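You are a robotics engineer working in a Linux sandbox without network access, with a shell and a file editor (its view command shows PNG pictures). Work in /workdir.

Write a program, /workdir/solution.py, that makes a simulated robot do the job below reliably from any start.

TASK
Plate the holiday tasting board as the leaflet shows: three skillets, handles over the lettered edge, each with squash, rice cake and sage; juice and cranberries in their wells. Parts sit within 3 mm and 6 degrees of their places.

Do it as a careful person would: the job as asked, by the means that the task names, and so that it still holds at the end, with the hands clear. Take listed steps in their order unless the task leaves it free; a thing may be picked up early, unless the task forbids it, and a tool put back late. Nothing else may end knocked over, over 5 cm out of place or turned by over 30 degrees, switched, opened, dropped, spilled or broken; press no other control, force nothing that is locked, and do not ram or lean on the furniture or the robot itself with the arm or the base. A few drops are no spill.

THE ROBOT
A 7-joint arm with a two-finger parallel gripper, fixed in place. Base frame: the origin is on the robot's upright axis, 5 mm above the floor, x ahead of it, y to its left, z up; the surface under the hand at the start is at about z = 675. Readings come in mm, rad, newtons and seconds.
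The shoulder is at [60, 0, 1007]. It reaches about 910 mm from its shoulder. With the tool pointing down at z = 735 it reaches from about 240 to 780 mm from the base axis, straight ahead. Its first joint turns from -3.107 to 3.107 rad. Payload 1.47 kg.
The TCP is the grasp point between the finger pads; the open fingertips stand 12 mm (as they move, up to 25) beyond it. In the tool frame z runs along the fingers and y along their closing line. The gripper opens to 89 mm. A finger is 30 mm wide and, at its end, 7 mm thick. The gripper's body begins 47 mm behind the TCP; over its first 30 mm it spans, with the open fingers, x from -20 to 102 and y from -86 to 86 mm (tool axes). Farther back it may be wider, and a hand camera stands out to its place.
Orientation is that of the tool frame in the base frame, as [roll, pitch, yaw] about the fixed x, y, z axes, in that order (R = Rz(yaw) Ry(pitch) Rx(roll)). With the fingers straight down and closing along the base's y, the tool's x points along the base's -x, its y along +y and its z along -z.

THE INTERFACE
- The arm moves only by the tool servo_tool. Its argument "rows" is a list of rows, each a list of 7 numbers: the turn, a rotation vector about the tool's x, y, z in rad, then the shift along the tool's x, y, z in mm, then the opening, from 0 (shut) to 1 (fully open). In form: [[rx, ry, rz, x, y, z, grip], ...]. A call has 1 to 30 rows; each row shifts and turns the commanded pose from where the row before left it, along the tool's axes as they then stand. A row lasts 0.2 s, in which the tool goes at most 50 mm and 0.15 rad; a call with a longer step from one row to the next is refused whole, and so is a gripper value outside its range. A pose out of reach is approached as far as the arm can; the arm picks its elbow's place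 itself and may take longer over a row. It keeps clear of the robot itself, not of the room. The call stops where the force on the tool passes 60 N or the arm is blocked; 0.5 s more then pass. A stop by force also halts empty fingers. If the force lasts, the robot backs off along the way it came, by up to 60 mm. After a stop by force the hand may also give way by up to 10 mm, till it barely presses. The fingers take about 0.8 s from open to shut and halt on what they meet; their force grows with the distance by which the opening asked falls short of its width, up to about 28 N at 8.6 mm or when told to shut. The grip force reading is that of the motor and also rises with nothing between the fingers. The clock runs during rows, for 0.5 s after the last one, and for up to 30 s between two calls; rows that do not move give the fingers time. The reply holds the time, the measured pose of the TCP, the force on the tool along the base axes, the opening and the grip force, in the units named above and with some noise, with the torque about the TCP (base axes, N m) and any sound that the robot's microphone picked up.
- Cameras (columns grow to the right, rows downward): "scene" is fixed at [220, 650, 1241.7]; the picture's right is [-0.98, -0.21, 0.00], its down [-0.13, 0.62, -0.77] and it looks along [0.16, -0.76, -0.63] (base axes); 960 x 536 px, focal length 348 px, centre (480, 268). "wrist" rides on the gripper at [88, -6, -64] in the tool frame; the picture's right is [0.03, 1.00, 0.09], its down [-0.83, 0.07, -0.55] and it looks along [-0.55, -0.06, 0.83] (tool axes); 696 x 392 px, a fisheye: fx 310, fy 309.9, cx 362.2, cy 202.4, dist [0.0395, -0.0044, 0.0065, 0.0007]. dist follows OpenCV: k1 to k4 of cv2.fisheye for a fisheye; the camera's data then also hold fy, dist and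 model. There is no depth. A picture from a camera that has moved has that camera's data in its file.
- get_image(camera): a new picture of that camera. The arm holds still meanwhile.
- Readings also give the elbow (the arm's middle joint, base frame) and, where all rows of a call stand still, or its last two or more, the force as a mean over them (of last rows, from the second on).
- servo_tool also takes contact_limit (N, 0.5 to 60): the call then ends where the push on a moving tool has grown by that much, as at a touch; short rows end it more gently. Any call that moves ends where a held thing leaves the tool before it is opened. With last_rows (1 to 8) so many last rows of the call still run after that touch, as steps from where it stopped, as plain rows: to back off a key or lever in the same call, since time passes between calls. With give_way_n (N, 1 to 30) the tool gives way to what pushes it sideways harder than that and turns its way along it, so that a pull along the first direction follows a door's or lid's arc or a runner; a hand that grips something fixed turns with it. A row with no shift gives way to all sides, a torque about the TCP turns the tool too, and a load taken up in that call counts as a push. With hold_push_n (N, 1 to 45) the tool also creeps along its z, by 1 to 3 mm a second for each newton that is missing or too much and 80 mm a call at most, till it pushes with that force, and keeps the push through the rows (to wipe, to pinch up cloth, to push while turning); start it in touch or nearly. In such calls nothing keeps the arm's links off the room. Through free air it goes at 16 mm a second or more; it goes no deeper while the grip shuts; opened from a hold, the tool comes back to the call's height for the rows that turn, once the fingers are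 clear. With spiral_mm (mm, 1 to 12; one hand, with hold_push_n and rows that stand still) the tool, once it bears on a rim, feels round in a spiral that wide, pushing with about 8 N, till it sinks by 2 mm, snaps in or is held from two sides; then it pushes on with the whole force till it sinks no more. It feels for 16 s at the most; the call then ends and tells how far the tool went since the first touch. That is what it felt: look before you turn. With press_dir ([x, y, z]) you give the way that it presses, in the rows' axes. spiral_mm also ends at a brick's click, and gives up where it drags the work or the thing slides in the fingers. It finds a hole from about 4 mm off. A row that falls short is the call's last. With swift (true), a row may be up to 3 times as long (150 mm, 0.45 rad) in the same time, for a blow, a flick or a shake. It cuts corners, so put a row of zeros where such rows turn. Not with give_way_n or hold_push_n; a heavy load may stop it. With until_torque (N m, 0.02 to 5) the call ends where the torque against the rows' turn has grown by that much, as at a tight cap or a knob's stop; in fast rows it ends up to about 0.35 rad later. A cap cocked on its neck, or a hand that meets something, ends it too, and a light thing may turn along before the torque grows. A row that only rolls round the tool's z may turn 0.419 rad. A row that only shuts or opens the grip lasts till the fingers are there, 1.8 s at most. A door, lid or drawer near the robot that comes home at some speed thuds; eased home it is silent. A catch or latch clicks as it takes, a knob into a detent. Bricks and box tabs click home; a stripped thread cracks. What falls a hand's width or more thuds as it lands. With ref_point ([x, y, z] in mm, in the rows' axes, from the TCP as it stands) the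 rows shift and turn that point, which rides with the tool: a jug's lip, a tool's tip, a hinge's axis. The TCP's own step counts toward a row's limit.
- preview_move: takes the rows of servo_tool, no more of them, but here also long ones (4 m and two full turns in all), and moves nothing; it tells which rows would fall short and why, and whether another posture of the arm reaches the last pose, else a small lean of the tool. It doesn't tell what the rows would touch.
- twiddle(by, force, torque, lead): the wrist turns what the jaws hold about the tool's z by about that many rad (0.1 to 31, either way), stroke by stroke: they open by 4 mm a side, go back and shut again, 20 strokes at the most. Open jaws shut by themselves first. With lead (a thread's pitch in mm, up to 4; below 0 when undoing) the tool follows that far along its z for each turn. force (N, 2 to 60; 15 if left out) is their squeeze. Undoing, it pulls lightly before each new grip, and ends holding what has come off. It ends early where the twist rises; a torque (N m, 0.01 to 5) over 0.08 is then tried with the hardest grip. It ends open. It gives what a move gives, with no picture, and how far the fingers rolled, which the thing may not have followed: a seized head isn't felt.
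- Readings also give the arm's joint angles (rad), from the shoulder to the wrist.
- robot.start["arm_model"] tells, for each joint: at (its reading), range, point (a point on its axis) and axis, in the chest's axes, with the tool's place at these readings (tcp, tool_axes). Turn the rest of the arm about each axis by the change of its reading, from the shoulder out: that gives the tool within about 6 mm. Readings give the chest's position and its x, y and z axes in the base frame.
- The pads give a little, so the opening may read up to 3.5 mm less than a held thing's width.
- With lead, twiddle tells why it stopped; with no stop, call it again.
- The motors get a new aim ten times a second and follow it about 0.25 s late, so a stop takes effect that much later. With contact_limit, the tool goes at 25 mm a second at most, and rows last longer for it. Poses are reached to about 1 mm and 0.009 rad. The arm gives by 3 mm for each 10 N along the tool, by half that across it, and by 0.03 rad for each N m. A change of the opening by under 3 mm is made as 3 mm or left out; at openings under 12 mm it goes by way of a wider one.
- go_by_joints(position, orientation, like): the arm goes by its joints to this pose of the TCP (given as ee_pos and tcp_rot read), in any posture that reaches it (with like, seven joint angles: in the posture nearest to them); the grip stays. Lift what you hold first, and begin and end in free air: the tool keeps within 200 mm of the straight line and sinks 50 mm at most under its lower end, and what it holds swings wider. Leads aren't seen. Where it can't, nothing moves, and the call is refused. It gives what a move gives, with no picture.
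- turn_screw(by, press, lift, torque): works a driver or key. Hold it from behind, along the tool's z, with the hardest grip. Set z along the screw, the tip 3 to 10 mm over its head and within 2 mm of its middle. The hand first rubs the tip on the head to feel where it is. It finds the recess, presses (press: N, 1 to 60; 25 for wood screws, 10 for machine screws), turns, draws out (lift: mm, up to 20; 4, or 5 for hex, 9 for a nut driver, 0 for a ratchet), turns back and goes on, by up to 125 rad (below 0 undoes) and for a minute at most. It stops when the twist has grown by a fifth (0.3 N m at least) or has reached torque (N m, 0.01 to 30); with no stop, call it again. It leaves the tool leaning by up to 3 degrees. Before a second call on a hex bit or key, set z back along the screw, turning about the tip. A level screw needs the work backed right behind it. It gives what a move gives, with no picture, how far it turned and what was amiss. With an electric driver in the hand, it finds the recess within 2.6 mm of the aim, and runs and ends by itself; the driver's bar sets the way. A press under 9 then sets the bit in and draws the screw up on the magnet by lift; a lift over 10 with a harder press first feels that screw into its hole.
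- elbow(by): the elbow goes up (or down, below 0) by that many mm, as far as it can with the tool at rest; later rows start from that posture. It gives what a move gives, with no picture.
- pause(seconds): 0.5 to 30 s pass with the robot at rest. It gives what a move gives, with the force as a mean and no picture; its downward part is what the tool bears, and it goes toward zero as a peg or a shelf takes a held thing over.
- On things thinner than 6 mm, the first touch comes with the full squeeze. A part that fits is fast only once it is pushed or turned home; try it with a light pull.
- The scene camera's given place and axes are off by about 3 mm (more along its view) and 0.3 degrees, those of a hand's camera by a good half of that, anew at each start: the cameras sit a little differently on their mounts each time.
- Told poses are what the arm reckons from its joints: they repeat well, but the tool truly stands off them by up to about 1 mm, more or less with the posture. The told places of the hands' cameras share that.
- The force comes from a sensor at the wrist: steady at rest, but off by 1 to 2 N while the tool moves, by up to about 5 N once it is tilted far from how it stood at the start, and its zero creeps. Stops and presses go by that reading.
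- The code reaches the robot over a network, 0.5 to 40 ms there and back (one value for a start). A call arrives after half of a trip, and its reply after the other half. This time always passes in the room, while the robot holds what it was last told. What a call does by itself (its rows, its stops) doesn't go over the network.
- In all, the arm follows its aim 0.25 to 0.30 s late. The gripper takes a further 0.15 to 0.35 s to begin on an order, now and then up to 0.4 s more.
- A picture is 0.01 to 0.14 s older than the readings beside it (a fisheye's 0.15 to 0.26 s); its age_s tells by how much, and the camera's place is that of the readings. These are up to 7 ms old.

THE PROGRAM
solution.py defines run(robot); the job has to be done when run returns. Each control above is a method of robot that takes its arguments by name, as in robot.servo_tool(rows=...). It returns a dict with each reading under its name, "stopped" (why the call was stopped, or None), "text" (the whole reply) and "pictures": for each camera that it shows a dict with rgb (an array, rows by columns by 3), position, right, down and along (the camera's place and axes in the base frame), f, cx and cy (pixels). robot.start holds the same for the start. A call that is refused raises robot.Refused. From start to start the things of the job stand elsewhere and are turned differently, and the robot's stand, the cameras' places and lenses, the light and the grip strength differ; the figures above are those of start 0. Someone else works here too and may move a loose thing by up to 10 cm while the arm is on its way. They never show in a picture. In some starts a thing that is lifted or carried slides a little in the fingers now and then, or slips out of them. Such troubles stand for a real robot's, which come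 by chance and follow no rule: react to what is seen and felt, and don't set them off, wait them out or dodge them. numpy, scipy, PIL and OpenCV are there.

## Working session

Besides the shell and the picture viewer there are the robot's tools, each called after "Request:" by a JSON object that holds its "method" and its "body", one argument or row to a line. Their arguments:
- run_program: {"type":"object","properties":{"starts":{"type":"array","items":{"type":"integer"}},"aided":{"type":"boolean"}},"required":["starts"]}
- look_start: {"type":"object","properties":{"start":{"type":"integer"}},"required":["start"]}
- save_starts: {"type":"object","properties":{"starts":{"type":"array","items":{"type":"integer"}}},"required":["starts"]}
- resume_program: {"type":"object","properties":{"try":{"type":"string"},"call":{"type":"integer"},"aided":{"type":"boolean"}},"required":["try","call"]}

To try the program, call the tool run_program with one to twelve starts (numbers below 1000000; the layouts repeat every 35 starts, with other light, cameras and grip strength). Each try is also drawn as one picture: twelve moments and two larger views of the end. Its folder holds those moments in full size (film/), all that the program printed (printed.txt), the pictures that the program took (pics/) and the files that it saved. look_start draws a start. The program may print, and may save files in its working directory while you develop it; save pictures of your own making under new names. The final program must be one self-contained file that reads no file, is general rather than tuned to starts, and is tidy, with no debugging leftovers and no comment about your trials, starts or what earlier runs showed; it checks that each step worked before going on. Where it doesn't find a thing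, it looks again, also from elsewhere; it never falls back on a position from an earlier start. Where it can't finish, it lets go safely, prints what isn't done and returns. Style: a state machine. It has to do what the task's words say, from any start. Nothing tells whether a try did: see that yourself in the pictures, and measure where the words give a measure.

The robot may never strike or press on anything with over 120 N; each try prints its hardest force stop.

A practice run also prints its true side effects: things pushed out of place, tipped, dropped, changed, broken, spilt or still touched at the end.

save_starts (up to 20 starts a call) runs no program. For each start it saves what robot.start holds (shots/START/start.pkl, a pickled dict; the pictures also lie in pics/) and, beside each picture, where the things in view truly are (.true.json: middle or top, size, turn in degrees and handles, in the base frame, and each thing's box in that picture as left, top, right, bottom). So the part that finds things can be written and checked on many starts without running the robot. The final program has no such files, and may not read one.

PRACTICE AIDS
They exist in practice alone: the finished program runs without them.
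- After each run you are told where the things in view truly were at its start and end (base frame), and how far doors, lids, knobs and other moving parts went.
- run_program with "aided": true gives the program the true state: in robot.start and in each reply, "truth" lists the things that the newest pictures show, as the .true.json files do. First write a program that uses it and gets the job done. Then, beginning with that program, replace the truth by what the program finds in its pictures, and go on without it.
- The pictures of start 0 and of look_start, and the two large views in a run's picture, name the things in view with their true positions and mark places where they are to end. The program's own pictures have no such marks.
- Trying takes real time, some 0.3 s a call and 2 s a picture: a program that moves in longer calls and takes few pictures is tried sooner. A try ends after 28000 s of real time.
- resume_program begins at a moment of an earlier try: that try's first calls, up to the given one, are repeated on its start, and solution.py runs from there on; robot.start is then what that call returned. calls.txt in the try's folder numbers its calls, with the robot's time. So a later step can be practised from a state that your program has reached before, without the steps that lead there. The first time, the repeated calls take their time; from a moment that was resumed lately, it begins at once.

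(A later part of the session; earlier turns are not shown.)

Request:
{"method": "run_program", "body": {
  "starts": [290,291,292,293,294,295,296,297,298,299]
}}

```text
start 290: the program ran to its end; ended at 714 s after 532 calls; force stops 0; side effects: none; picture: runs/053_start290/film.png
truly, at the start (base frame, mm): tasting board middle [393.0, -151.0, 778.0], turned -136.0 degrees; mini skillet middle [192.0, -372.0, 778.0], turned -1.0 degrees; small juice bottle middle [336.0, -520.0, 812.0], turned -63.0 degrees; squash slice middle [435.0, 141.0, 779.0], turned -11.0 degrees; rice cake middle [429.0, 218.0, 781.0], turned -28.0 degrees; sage tip middle [440.0, 290.0, 781.0], turned -45.0 degrees; mini skillet middle [383.0, -416.0, 778.0], turned -83.0 degrees; small juice bottle middle [404.0, -627.0, 812.0], turned 74.0 degrees; squash slice middle [533.0, 152.0, 779.0], turned -157.0 degrees; rice cake middle [513.0, 207.0, 781.0], turned -38.0 degrees; sage tip middle [529.0, 298.0, 781.0], turned -37.0 degrees; mini skillet middle [647.0, -518.0, 778.0], turned 70.0 degrees; small juice bottle middle [504.0, -582.0, 812.0], turned -47.0 degrees; squash slice middle [611.0, 143.0, 779.0], turned 36.0 degrees; rice cake middle [637.0, 218.0, 781.0], turned 108.0 degrees; sage tip middle [618.0, 306.0, 781.0], turned -29.0 degrees
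truly, at the end (base frame, mm): tasting board middle [393.0, -151.0, 778.0], turned -136.0 degrees; mini skillet middle [433.0, -40.0, 793.0], turned -136.0 degrees; small juice bottle middle [434.0, -192.0, 826.0], turned -64.0 degrees; squash slice middle [449.0, -57.0, 794.0], turned -12.0 degrees; rice cake middle [448.0, -56.0, 813.0], turned -28.0 degrees; sage tip middle [449.0, -57.0, 833.0], turned -136.0 degrees; mini skillet middle [358.0, -113.0, 793.0], turned -136.0 degrees; small juice bottle middle [479.0, -148.0, 826.0], turned 74.0 degrees; squash slice middle [373.0, -130.0, 794.0], turned -143.0 degrees; rice cake middle [375.0, -130.0, 813.0], turned -39.0 degrees; sage tip middle [373.0, -131.0, 833.0], turned -136.0 degrees; mini skillet middle [281.0, -188.0, 793.0], turned -135.0 degrees; small juice bottle middle [525.0, -103.0, 826.0], turned -47.0 degrees; squash slice middle [298.0, -205.0, 794.0], turned 35.0 degrees; rice cake middle [298.0, -205.0, 813.0], turned 108.0 degrees; sage tip middle [297.0, -205.0, 833.0], turned -135.0 degrees
GRASP: the skillet is not under the fingers
The board is plated.

start 291: the program ran to its end; ended at 812 s after 634 calls; force stops 0; side effects: none; picture: runs/053_start291/film.png
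truly, at the start (base frame, mm): tasting board middle [515.0, -75.0, 671.0], turned -92.0 degrees; mini skillet middle [333.0, -276.0, 671.0], turned -7.0 degrees; small juice bottle middle [636.0, -483.0, 702.0], turned -61.0 degrees; squash slice middle [430.0, 197.0, 671.0], turned 119.0 degrees; rice cake middle [442.0, 262.0, 673.0], turned 78.0 degrees; sage tip middle [468.0, 323.0, 673.0], turned -61.0 degrees; mini skillet middle [440.0, -305.0, 671.0], turned -28.0 degrees; small juice bottle middle [346.0, -385.0, 702.0], turned -24.0 degrees; squash slice middle [535.0, 172.0, 671.0], turned 93.0 degrees; rice cake middle [526.0, 229.0, 673.0], turned 141.0 degrees; sage tip middle [547.0, 307.0, 673.0], turned -53.0 degrees; mini skillet middle [647.0, -364.0, 671.0], turned 55.0 degrees; small juice bottle middle [552.0, -313.0, 702.0], turned -106.0 degrees; squash slice middle [619.0, 141.0, 671.0], turned 38.0 degrees; rice cake middle [595.0, 241.0, 673.0], turned 65.0 degrees; sage tip middle [627.0, 292.0, 673.0], turned -45.0 degrees
truly, at the end (base frame, mm): tasting board middle [515.0, -75.0, 671.0], turned -92.0 degrees; mini skillet middle [467.0, -74.0, 684.0], turned -92.0 degrees; small juice bottle middle [575.0, 45.0, 715.0], turned -63.0 degrees; squash slice middle [492.0, 27.0, 685.0], turned 117.0 degrees; rice cake middle [491.0, 27.0, 703.0], turned 76.0 degrees; sage tip middle [490.0, 26.0, 722.0], turned -92.0 degrees; mini skillet middle [470.0, 28.0, 684.0], turned -92.0 degrees; small juice bottle middle [571.0, -78.0, 715.0], turned -27.0 degrees; squash slice middle [488.0, -75.0, 685.0], turned 106.0 degrees; rice cake middle [488.0, -75.0, 703.0], turned 139.0 degrees; sage tip middle [487.0, -75.0, 722.0], turned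 -92.0 degrees; mini skillet middle [463.0, -174.0, 684.0], turned -92.0 degrees; small juice bottle middle [573.0, -16.0, 715.0], turned -108.0 degrees; squash slice middle [485.0, -174.0, 685.0], turned 37.0 degrees; rice cake middle [485.0, -175.0, 703.0], turned 63.0 degrees; sage tip middle [485.0, -176.0, 722.0], turned -92.0 degrees
The board is plated.

start 292: the program ran to its end; ended at 1221 s after 856 calls; force stops 0; side effects: none; picture: runs/053_start292/film.png
truly, at the start (base frame, mm): tasting board middle [436.0, 128.0, 674.0], turned -15.0 degrees; mini skillet middle [440.0, -159.0, 674.0], turned -14.0 degrees; small juice bottle middle [459.0, -39.0, 706.0], turned 113.0 degrees; squash slice middle [341.0, 331.0, 674.0], turned -73.0 degrees; rice cake middle [323.0, 427.0, 676.0], turned 7.0 degrees; sage tip middle [313.0, 485.0, 676.0], turned -34.0 degrees; mini skillet middle [380.0, -348.0, 674.0], turned -83.0 degrees; small juice bottle middle [567.0, -264.0, 706.0], turned -94.0 degrees; squash slice middle [412.0, 384.0, 674.0], turned -109.0 degrees; rice cake middle [396.0, 443.0, 676.0], turned -168.0 degrees; sage tip middle [393.0, 507.0, 676.0], turned -26.0 degrees; mini skillet middle [691.0, -218.0, 674.0], turned 156.0 degrees; small juice bottle middle [611.0, -295.0, 706.0], turned -109.0 degrees; squash slice middle [496.0, 374.0, 674.0], turned 9.0 degrees; rice cake middle [487.0, 454.0, 676.0], turned -41.0 degrees; sage tip middle [473.0, 529.0, 676.0], turned -18.0 degrees
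truly, at the end (base frame, mm): tasting board middle [436.0, 129.0, 674.0], turned -15.0 degrees; mini skillet middle [315.0, 107.0, 688.0], turned -15.0 degrees; small juice bottle middle [452.0, 187.0, 719.0], turned 113.0 degrees; squash slice middle [320.0, 128.0, 689.0], turned -74.0 degrees; rice cake middle [321.0, 128.0, 706.0], turned 0.0 degrees; sage tip middle [321.0, 130.0, 726.0], turned -15.0 degrees; mini skillet middle [422.0, 77.0, 688.0], turned -15.0 degrees; small juice bottle middle [388.0, 204.0, 719.0], turned -94.0 degrees; squash slice middle [428.0, 101.0, 689.0], turned -109.0 degrees; rice cake middle [428.0, 100.0, 706.0], turned -169.0 degrees; sage tip middle [428.0, 100.0, 726.0], turned -15.0 degrees; mini skillet middle [527.0, 48.0, 688.0], turned -17.0 degrees; small juice bottle middle [324.0, 221.0, 719.0], turned -110.0 degrees; squash slice middle [535.0, 71.0, 689.0], turned 8.0 degrees; rice cake middle [534.0, 70.0, 706.0], turned -42.0 degrees; sage tip middle [535.0, 71.0, 726.0], turned -15.0 degrees
CARRY: the board is not where it was
The board is plated.

start 293: the program ran to its end; ended at 1086 s after 870 calls; force stops 0; side effects: none; picture: runs/053_start293/film.png
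truly, at the start (base frame, mm): tasting board middle [439.0, -169.0, 765.0], turned -113.0 degrees; mini skillet middle [282.0, -407.0, 765.0], turned 110.0 degrees; small juice bottle middle [371.0, -728.0, 802.0], turned -15.0 degrees; squash slice middle [509.0, 150.0, 766.0], turned -175.0 degrees; rice cake middle [508.0, 249.0, 769.0], turned 0.0 degrees; sage tip middle [527.0, 313.0, 768.0], turned -62.0 degrees; mini skillet middle [405.0, -449.0, 765.0], turned -12.0 degrees; small juice bottle middle [298.0, -589.0, 802.0], turned 37.0 degrees; squash slice middle [588.0, 144.0, 766.0], turned 147.0 degrees; rice cake middle [581.0, 205.0, 769.0], turned 147.0 degrees; sage tip middle [622.0, 293.0, 768.0], turned -54.0 degrees; mini skillet middle [564.0, -462.0, 765.0], turned -23.0 degrees; small juice bottle middle [502.0, -578.0, 802.0], turned 79.0 degrees; squash slice middle [653.0, 117.0, 766.0], turned 26.0 degrees; rice cake middle [674.0, 187.0, 769.0], turned -48.0 degrees; sage tip middle [717.0, 272.0, 768.0], turned -46.0 degrees
truly, at the end (base frame, mm): tasting board middle [439.0, -169.0, 765.0], turned -113.0 degrees; mini skillet middle [343.0, -254.0, 781.0], turned -112.0 degrees; small juice bottle middle [552.0, -64.0, 817.0], turned -8.0 degrees; squash slice middle [456.0, -50.0, 782.0], turned 171.0 degrees; rice cake middle [455.0, -50.0, 803.0], turned -7.0 degrees; sage tip middle [455.0, -50.0, 825.0], turned -113.0 degrees; mini skillet middle [432.0, -40.0, 781.0], turned -113.0 degrees; small juice bottle middle [499.0, -194.0, 817.0], turned 44.0 degrees; squash slice middle [410.0, -157.0, 782.0], turned 154.0 degrees; rice cake middle [410.0, -158.0, 803.0], turned 147.0 degrees; sage tip middle [410.0, -157.0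, 825.0], turned -113.0 degrees; mini skillet middle [388.0, -147.0, 781.0], turned -113.0 degrees; small juice bottle middle [526.0, -128.0, 817.0], turned 86.0 degrees; squash slice middle [365.0, -264.0, 782.0], turned 18.0 degrees; rice cake middle [366.0, -264.0, 803.0], turned -48.0 degrees; sage tip middle [365.0, -264.0, 825.0], turned -113.0 degrees
CARRY: the board is not where it was
GRASP: the cranberry pot is not under the fingers
SEARCH: looking for the cranberry pot
SEARCH: looking for the cranberry pot
SEARCH: looking for the cranberry pot
Not done: cranberry pot 1

start 294: the program ran to its end; ended at 818 s after 548 calls; force stops 0; side effects: none; picture: runs/053_start294/film.png
truly, at the start (base frame, mm): tasting board middle [449.0, 6.0, 670.0], turned -82.0 degrees; mini skillet middle [434.0, -257.0, 670.0], turned 83.0 degrees; small juice bottle middle [485.0, -448.0, 700.0], turned -101.0 degrees; squash slice middle [373.0, 270.0, 671.0], turned 70.0 degrees; rice cake middle [362.0, 347.0, 673.0], turned -95.0 degrees; sage tip middle [370.0, 404.0, 673.0], turned -48.0 degrees; mini skillet middle [580.0, -291.0, 670.0], turned -6.0 degrees; small juice bottle middle [456.0, -359.0, 700.0], turned 135.0 degrees; squash slice middle [461.0, 272.0, 671.0], turned 173.0 degrees; rice cake middle [429.0, 333.0, 673.0], turned 20.0 degrees; sage tip middle [445.0, 407.0, 673.0], turned -40.0 degrees; mini skillet middle [845.0, -252.0, 670.0], turned -65.0 degrees; small juice bottle middle [728.0, -187.0, 700.0], turned 10.0 degrees; squash slice middle [539.0, 256.0, 671.0], turned 33.0 degrees; rice cake middle [504.0, 320.0, 673.0], turned 170.0 degrees; sage tip middle [521.0, 409.0, 673.0], turned -32.0 degrees
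truly, at the end (base frame, mm): tasting board middle [449.0, 6.0, 670.0], turned -82.0 degrees; mini skillet middle [388.0, 96.0, 683.0], turned -82.0 degrees; small juice bottle middle [494.0, 72.0, 712.0], turned -93.0 degrees; squash slice middle [409.0, 100.0, 684.0], turned 62.0 degrees; rice cake middle [409.0, 100.0, 701.0], turned -102.0 degrees; sage tip middle [409.0, 99.0, 718.0], turned -82.0 degrees; mini skillet middle [400.0, 0.0, 683.0], turned -82.0 degrees; small juice bottle middle [501.0, 13.0, 712.0], turned 144.0 degrees; squash slice middle [422.0, 3.0, 684.0], turned 165.0 degrees; rice cake middle [421.0, 3.0, 701.0], turned 14.0 degrees; sage tip middle [422.0, 3.0, 718.0], turned -82.0 degrees; mini skillet middle [414.0, -98.0, 683.0], turned -83.0 degrees; small juice bottle middle [487.0, 131.0, 712.0], turned 17.0 degrees; squash slice middle [436.0, -95.0, 684.0], turned 26.0 degrees; rice cake middle [436.0, -95.0, 701.0], turned 162.0 degrees; sage tip middle [436.0, -96.0, 718.0], turned -82.0 degrees
GRASP: the skillet does not stay level when held by its handle
The board is plated.

start 295: the program ran to its end; ended at 773 s after 609 calls; force stops 0; side effects: none; picture: runs/053_start295/film.png
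truly, at the start (base frame, mm): tasting board middle [478.0, 95.0, 684.0], turned 107.0 degrees; mini skillet middle [450.0, -192.0, 684.0], turned -35.0 degrees; small juice bottle middle [686.0, -262.0, 712.0], turned 107.0 degrees; squash slice middle [358.0, 339.0, 685.0], turned -49.0 degrees; rice cake middle [342.0, 423.0, 687.0], turned -113.0 degrees; sage tip middle [354.0, 485.0, 687.0], turned -43.0 degrees; mini skillet middle [549.0, -317.0, 684.0], turned 112.0 degrees; small juice bottle middle [659.0, 40.0, 712.0], turned 46.0 degrees; squash slice middle [447.0, 351.0, 685.0], turned -103.0 degrees; rice cake middle [425.0, 404.0, 687.0], turned 122.0 degrees; sage tip middle [430.0, 494.0, 687.0], turned -35.0 degrees; mini skillet middle [702.0, -84.0, 684.0], turned 25.0 degrees; small juice bottle middle [853.0, -105.0, 712.0], turned 8.0 degrees; squash slice middle [526.0, 368.0, 685.0], turned 115.0 degrees; rice cake middle [512.0, 425.0, 687.0], turned -127.0 degrees; sage tip middle [505.0, 503.0, 687.0], turned -27.0 degrees
truly, at the end (base frame, mm): tasting board middle [478.0, 95.0, 684.0], turned 107.0 degrees; mini skillet middle [497.0, 211.0, 696.0], turned 107.0 degrees; small juice bottle middle [441.0, 17.0, 724.0], turned 110.0 degrees; squash slice middle [537.0, 2.0, 697.0], turned -48.0 degrees; rice cake middle [536.0, 3.0, 713.0], turned -111.0 degrees; sage tip middle [537.0, 2.0, 730.0], turned -73.0 degrees; mini skillet middle [560.0, 10.0, 696.0], turned 107.0 degrees; small juice bottle middle [423.0, 79.0, 724.0], turned 48.0 degrees; squash slice middle [507.0, 104.0, 697.0], turned -145.0 degrees; rice cake middle [506.0, 104.0, 713.0], turned 124.0 degrees; sage tip middle [507.0, 103.0, 730.0], turned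 -73.0 degrees; mini skillet middle [529.0, 111.0, 696.0], turned 107.0 degrees; small juice bottle middle [460.0, -44.0, 724.0], turned -34.0 degrees; squash slice middle [475.0, 205.0, 697.0], turned 87.0 degrees; rice cake middle [475.0, 205.0, 713.0], turned -125.0 degrees; sage tip middle [476.0, 205.0, 730.0], turned -73.0 degrees
GRASP: the skillet has slipped out of the fingers
SEARCH: looking for the skillet
GRASP: the skillet is not under the fingers
The board is plated.

start 296: the program ran to its end; ended at 701 s after 511 calls; force stops 0; side effects: none; picture: runs/053_start296/film.png
truly, at the start (base frame, mm): tasting board middle [562.0, 58.0, 787.0], turned -87.0 degrees; mini skillet middle [393.0, -41.0, 787.0], turned 3.0 degrees; small juice bottle middle [562.0, -406.0, 817.0], turned 110.0 degrees; squash slice middle [402.0, 321.0, 788.0], turned -27.0 degrees; rice cake middle [389.0, 406.0, 790.0], turned 17.0 degrees; sage tip middle [388.0, 476.0, 790.0], turned -45.0 degrees; mini skillet middle [559.0, -210.0, 787.0], turned -176.0 degrees; small juice bottle middle [597.0, -307.0, 817.0], turned -5.0 degrees; squash slice middle [478.0, 317.0, 788.0], turned 117.0 degrees; rice cake middle [475.0, 388.0, 790.0], turned 160.0 degrees; sage tip middle [477.0, 484.0, 790.0], turned -37.0 degrees; mini skillet middle [833.0, -289.0, 787.0], turned 78.0 degrees; small juice bottle middle [406.0, -190.0, 817.0], turned 39.0 degrees; squash slice middle [564.0, 351.0, 788.0], turned -162.0 degrees; rice cake middle [582.0, 414.0, 790.0], turned -175.0 degrees; sage tip middle [567.0, 493.0, 790.0], turned -29.0 degrees
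truly, at the end (base frame, mm): tasting board middle [562.0, 58.0, 787.0], turned -87.0 degrees; mini skillet middle [502.0, 166.0, 800.0], turned -87.0 degrees; small juice bottle middle [615.0, 193.0, 830.0], turned 113.0 degrees; squash slice middle [526.0, 168.0, 801.0], turned -24.0 degrees; rice cake middle [525.0, 167.0, 818.0], turned 6.0 degrees; sage tip middle [526.0, 166.0, 837.0], turned -87.0 degrees; mini skillet middle [508.0, 55.0, 800.0], turned -87.0 degrees; small juice bottle middle [619.0, 127.0, 830.0], turned -3.0 degrees; squash slice middle [533.0, 56.0, 801.0], turned 119.0 degrees; rice cake middle [532.0, 56.0, 818.0], turned 153.0 degrees; sage tip middle [532.0, 56.0, 837.0], turned -87.0 degrees; mini skillet middle [513.0, -55.0, 800.0], turned -87.0 degrees; small juice bottle middle [623.0, 60.0, 830.0], turned 42.0 degrees; squash slice middle [538.0, -54.0, 801.0], turned -173.0 degrees; rice cake middle [537.0, -54.0, 818.0], turned 171.0 degrees; sage tip middle [537.0, -55.0, 837.0], turned -87.0 degrees
SET_DOWN: something is in the way of the rice cake
The board is plated.

start 297: the program ran to its end; ended at 756 s after 534 calls; force stops 0; side effects: none; picture: runs/053_start297/film.png
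truly, at the start (base frame, mm): tasting board middle [516.0, 178.0, 702.0], turned -74.0 degrees; mini skillet middle [351.0, 63.0, 702.0], turned 30.0 degrees; small juice bottle middle [426.0, -231.0, 731.0], turned 108.0 degrees; squash slice middle [367.0, 434.0, 703.0], turned 148.0 degrees; rice cake middle [343.0, 517.0, 705.0], turned -16.0 degrees; sage tip middle [348.0, 602.0, 704.0], turned -45.0 degrees; mini skillet middle [435.0, -97.0, 702.0], turned -6.0 degrees; small juice bottle middle [555.0, -283.0, 731.0], turned -5.0 degrees; squash slice middle [418.0, 469.0, 703.0], turned -81.0 degrees; rice cake middle [421.0, 554.0, 705.0], turned 102.0 degrees; sage tip middle [423.0, 608.0, 704.0], turned -37.0 degrees; mini skillet middle [625.0, -62.0, 702.0], turned -90.0 degrees; small juice bottle middle [800.0, -135.0, 731.0], turned -125.0 degrees; squash slice middle [502.0, 472.0, 703.0], turned 25.0 degrees; rice cake middle [489.0, 529.0, 705.0], turned 171.0 degrees; sage tip middle [497.0, 616.0, 704.0], turned -29.0 degrees
truly, at the end (base frame, mm): tasting board middle [524.0, 233.0, 702.0], turned -74.0 degrees; mini skillet middle [477.0, 220.0, 715.0], turned -74.0 degrees; small juice bottle middle [575.0, 248.0, 744.0], turned 113.0 degrees; squash slice middle [472.0, 319.0, 716.0], turned 149.0 degrees; rice cake middle [471.0, 319.0, 732.0], turned -15.0 degrees; sage tip middle [471.0, 318.0, 750.0], turned -74.0 degrees; mini skillet middle [505.0, 127.0, 715.0], turned -74.0 degrees; small juice bottle middle [559.0, 304.0, 744.0], turned -3.0 degrees; squash slice middle [498.0, 226.0, 716.0], turned -80.0 degrees; rice cake middle [497.0, 226.0, 732.0], turned 106.0 degrees; sage tip middle [498.0, 225.0, 750.0],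 turned -74.0 degrees; mini skillet middle [451.0, 313.0, 715.0], turned -76.0 degrees; small juice bottle middle [542.0, 359.0, 744.0], turned -124.0 degrees; squash slice middle [525.0, 133.0, 716.0], turned 11.0 degrees; rice cake middle [526.0, 133.0, 732.0], turned 172.0 degrees; sage tip middle [526.0, 132.0, 750.0], turned -75.0 degrees
CARRY: the board is not where it was
CARRY: the rice cake did not get there: stopped in row 9: the held thing left the tool; the commanded pose is now the measured one
The board is plated.

start 298: the program ran to its end; ended at 742 s after 551 calls; force stops 0; side effects: none; picture: runs/053_start298/film.png
truly, at the start (base frame, mm): tasting board middle [537.0, 112.0, 712.0], turned -2.0 degrees; mini skillet middle [386.0, -149.0, 712.0], turned 8.0 degrees; small juice bottle middle [471.0, -301.0, 744.0], turned 105.0 degrees; squash slice middle [395.0, 305.0, 713.0], turned 132.0 degrees; rice cake middle [384.0, 359.0, 715.0], turned 117.0 degrees; sage tip middle [385.0, 451.0, 715.0], turned -37.0 degrees; mini skillet middle [535.0, -134.0, 712.0], turned 30.0 degrees; small juice bottle middle [586.0, -304.0, 744.0], turned -87.0 degrees; squash slice middle [490.0, 335.0, 713.0], turned 0.0 degrees; rice cake middle [468.0, 400.0, 715.0], turned 103.0 degrees; sage tip middle [461.0, 469.0, 715.0], turned -29.0 degrees; mini skillet middle [672.0, -86.0, 712.0], turned -6.0 degrees; small juice bottle middle [435.0, -223.0, 744.0], turned -151.0 degrees; squash slice middle [560.0, 350.0, 713.0], turned -120.0 degrees; rice cake middle [549.0, 411.0, 715.0], turned 35.0 degrees; sage tip middle [538.0, 488.0, 715.0], turned -21.0 degrees
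truly, at the end (base frame, mm): tasting board middle [537.0, 112.0, 712.0], turned -2.0 degrees; mini skillet middle [635.0, 59.0, 726.0], turned -2.0 degrees; small juice bottle middle [479.0, 168.0, 757.0], turned 102.0 degrees; squash slice middle [437.0, 89.0, 727.0], turned 130.0 degrees; rice cake middle [439.0, 88.0, 745.0], turned 112.0 degrees; sage tip middle [438.0, 88.0, 764.0], turned -2.0 degrees; mini skillet middle [436.0, 67.0, 726.0], turned -2.0 degrees; small juice bottle middle [420.0, 170.0, 757.0], turned -89.0 degrees; squash slice middle [536.0, 85.0, 727.0], turned -1.0 degrees; rice cake middle [537.0, 85.0, 745.0], turned 101.0 degrees; sage tip middle [538.0, 85.0, 764.0], turned -2.0 degrees; mini skillet middle [535.0, 63.0, 726.0], turned -2.0 degrees; small juice bottle middle [540.0, 167.0, 757.0], turned -152.0 degrees; squash slice middle [635.0, 81.0, 727.0], turned -122.0 degrees; rice cake middle [636.0, 81.0, 745.0], turned 37.0 degrees; sage tip middle [636.0, 81.0, 764.0], turned -2.0 degrees
GRASP: the rice cake did not get there: stopped in row 1: the held thing left the tool; the commanded pose is now the measured one
The board is plated.

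start 299: the program ran to its end; ended at 797 s after 574 calls; force stops 0; side effects: none; picture: runs/053_start299/film.png
truly, at the start (base frame, mm): tasting board middle [447.0, 36.0, 737.0], turned -94.0 degrees; mini skillet middle [248.0, -327.0, 737.0], turned 152.0 degrees; small juice bottle middle [254.0, -64.0, 769.0], turned 88.0 degrees; squash slice middle [297.0, 297.0, 738.0], turned -28.0 degrees; rice cake middle [299.0, 367.0, 740.0], turned -173.0 degrees; sage tip middle [322.0, 445.0, 740.0], turned -50.0 degrees; mini skillet middle [657.0, -491.0, 737.0], turned 52.0 degrees; small juice bottle middle [480.0, -246.0, 769.0], turned 33.0 degrees; squash slice middle [405.0, 289.0, 738.0], turned 86.0 degrees; rice cake middle [426.0, 387.0, 740.0], turned 82.0 degrees; sage tip middle [418.0, 446.0, 740.0], turned -42.0 degrees; mini skillet middle [609.0, -294.0, 737.0], turned 93.0 degrees; small juice bottle middle [517.0, -410.0, 769.0], turned 129.0 degrees; squash slice middle [521.0, 284.0, 738.0], turned 3.0 degrees; rice cake middle [499.0, 359.0, 740.0], turned 139.0 degrees; sage tip middle [515.0, 446.0, 740.0], turned -34.0 degrees
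truly, at the end (base frame, mm): tasting board middle [447.0, 36.0, 737.0], turned -94.0 degrees; mini skillet middle [384.0, -71.0, 751.0], turned -93.0 degrees; small juice bottle middle [517.0, 166.0, 783.0], turned 85.0 degrees; squash slice middle [424.0, 150.0, 752.0], turned -62.0 degrees; rice cake middle [423.0, 150.0, 770.0], turned -176.0 degrees; sage tip middle [423.0, 149.0, 789.0], turned -94.0 degrees; mini skillet middle [392.0, 40.0, 751.0], turned -93.0 degrees; small juice bottle middle [509.0, 32.0, 783.0], turned 44.0 degrees; squash slice middle [417.0, 39.0, 752.0], turned 80.0 degrees; rice cake middle [416.0, 38.0, 770.0], turned 78.0 degrees; sage tip middle [416.0, 38.0, 789.0], turned -94.0 degrees; mini skillet middle [400.0, 151.0, 751.0], turned -94.0 degrees; small juice bottle middle [511.0, 99.0, 783.0], turned 144.0 degrees; squash slice middle [410.0, -72.0, 752.0], turned -16.0 degrees; rice cake middle [408.0, -73.0, 770.0], turned 136.0 degrees; sage tip middle [409.0, -73.0, 789.0], turned -94.0 degrees
GRASP: the skillet is not under the fingers
The board is plated.
```

```bash
cd /workdir && ls runs | tail -12 && ls runs/053_start293 runs/053_start293/pics | head -150 && cat runs/053_start293/printed.txt
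```

```text
052_start18
052_start223
053_start290
053_start291
053_start292
053_start293
053_start294
053_start295
053_start296
053_start297
053_start298
053_start299
runs/053_start293:
calls.txt
film
film.png
pics
printed.txt
solution.py

runs/053_start293/pics:
000_scene.json
000_scene.png
000_wrist.json
000_wrist.png
006_wrist.json
006_wrist.png
009_wrist.json
009_wrist.png
012_wrist.json
012_wrist.png
016_wrist.json
016_wrist.png
019_wrist.json
019_wrist.png
022_wrist.json
022_wrist.png
026_wrist.json
026_wrist.png
029_wrist.json
029_wrist.png
032_wrist.json
032_wrist.png
036_wrist.json
036_wrist.png
039_wrist.json
039_wrist.png
045_wrist.json
045_wrist.png
048_wrist.json
048_wrist.png
052_wrist.json
052_wrist.png
055_wrist.json
055_wrist.png
059_wrist.json
059_wrist.png
062_wrist.json
062_wrist.png
079_wrist.json
079_wrist.png
084_wrist.json
084_wrist.png
090_wrist.json
090_wrist.png
092_wrist.json
092_wrist.png
095_wrist.json
095_wrist.png
097_wrist.json
097_wrist.png
099_wrist.json
099_wrist.png
101_wrist.json
101_wrist.png
104_wrist.json
104_wrist.png
106_wrist.json
106_wrist.png
108_wrist.json
108_wrist.png
110_wrist.json
110_wrist.png
113_wrist.json
113_wrist.png
114_wrist.json
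114_wrist.png
117_wrist.json
117_wrist.png
119_wrist.json
119_wrist.png
122_wrist.json
122_wrist.png
124_wrist.json
124_wrist.png
126_wrist.json
126_wrist.png
128_wrist.json
128_wrist.png
131_wrist.json
131_wrist.png
144_wrist.json
144_wrist.png
147_wrist.json
147_wrist.png
151_wrist.json
151_wrist.png
154_wrist.json
154_wrist.png
158_wrist.json
158_wrist.png
164_wrist.json
164_wrist.png
166_wrist.json
166_wrist.png
168_wrist.json
168_wrist.png
171_wrist.json
171_wrist.png
173_wrist.json
173_wrist.png
175_wrist.json
175_wrist.png
177_wrist.json
177_wrist.png
179_wrist.json
179_wrist.png
181_wrist.json
181_wrist.png
184_wrist.json
184_wrist.png
202_wrist.json
202_wrist.png
206_wrist.json
206_wrist.png
211_wrist.json
211_wrist.png
216_wrist.json
216_wrist.png
218_wrist.json
218_wrist.png
221_wrist.json
221_wrist.png
223_wrist.json
223_wrist.png
225_wrist.json
225_wrist.png
227_wrist.json
227_wrist.png
229_wrist.json
229_wrist.png
231_wrist.json
231_wrist.png
232_wrist.json
232_wrist.png
250_wrist.json
250_wrist.png
253_wrist.json
253_wrist.png
257_wrist.json
257_wrist.png
263_wrist.json
CARRY: the board is not where it was
GRASP: the cranberry pot is not under the fingers
SEARCH: looking for the cranberry pot
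SEARCH: looking for the cranberry pot
SEARCH: looking for the cranberry pot
Not done: cranberry pot 1
```

```bash
cd /workdir; wc -l src/*.py
```

```text
  275 src/a_core.py
  246 src/b_things.py
  554 src/c_vision.py
  289 src/d_plan.py
  647 src/e_job.py
 2011 total
```

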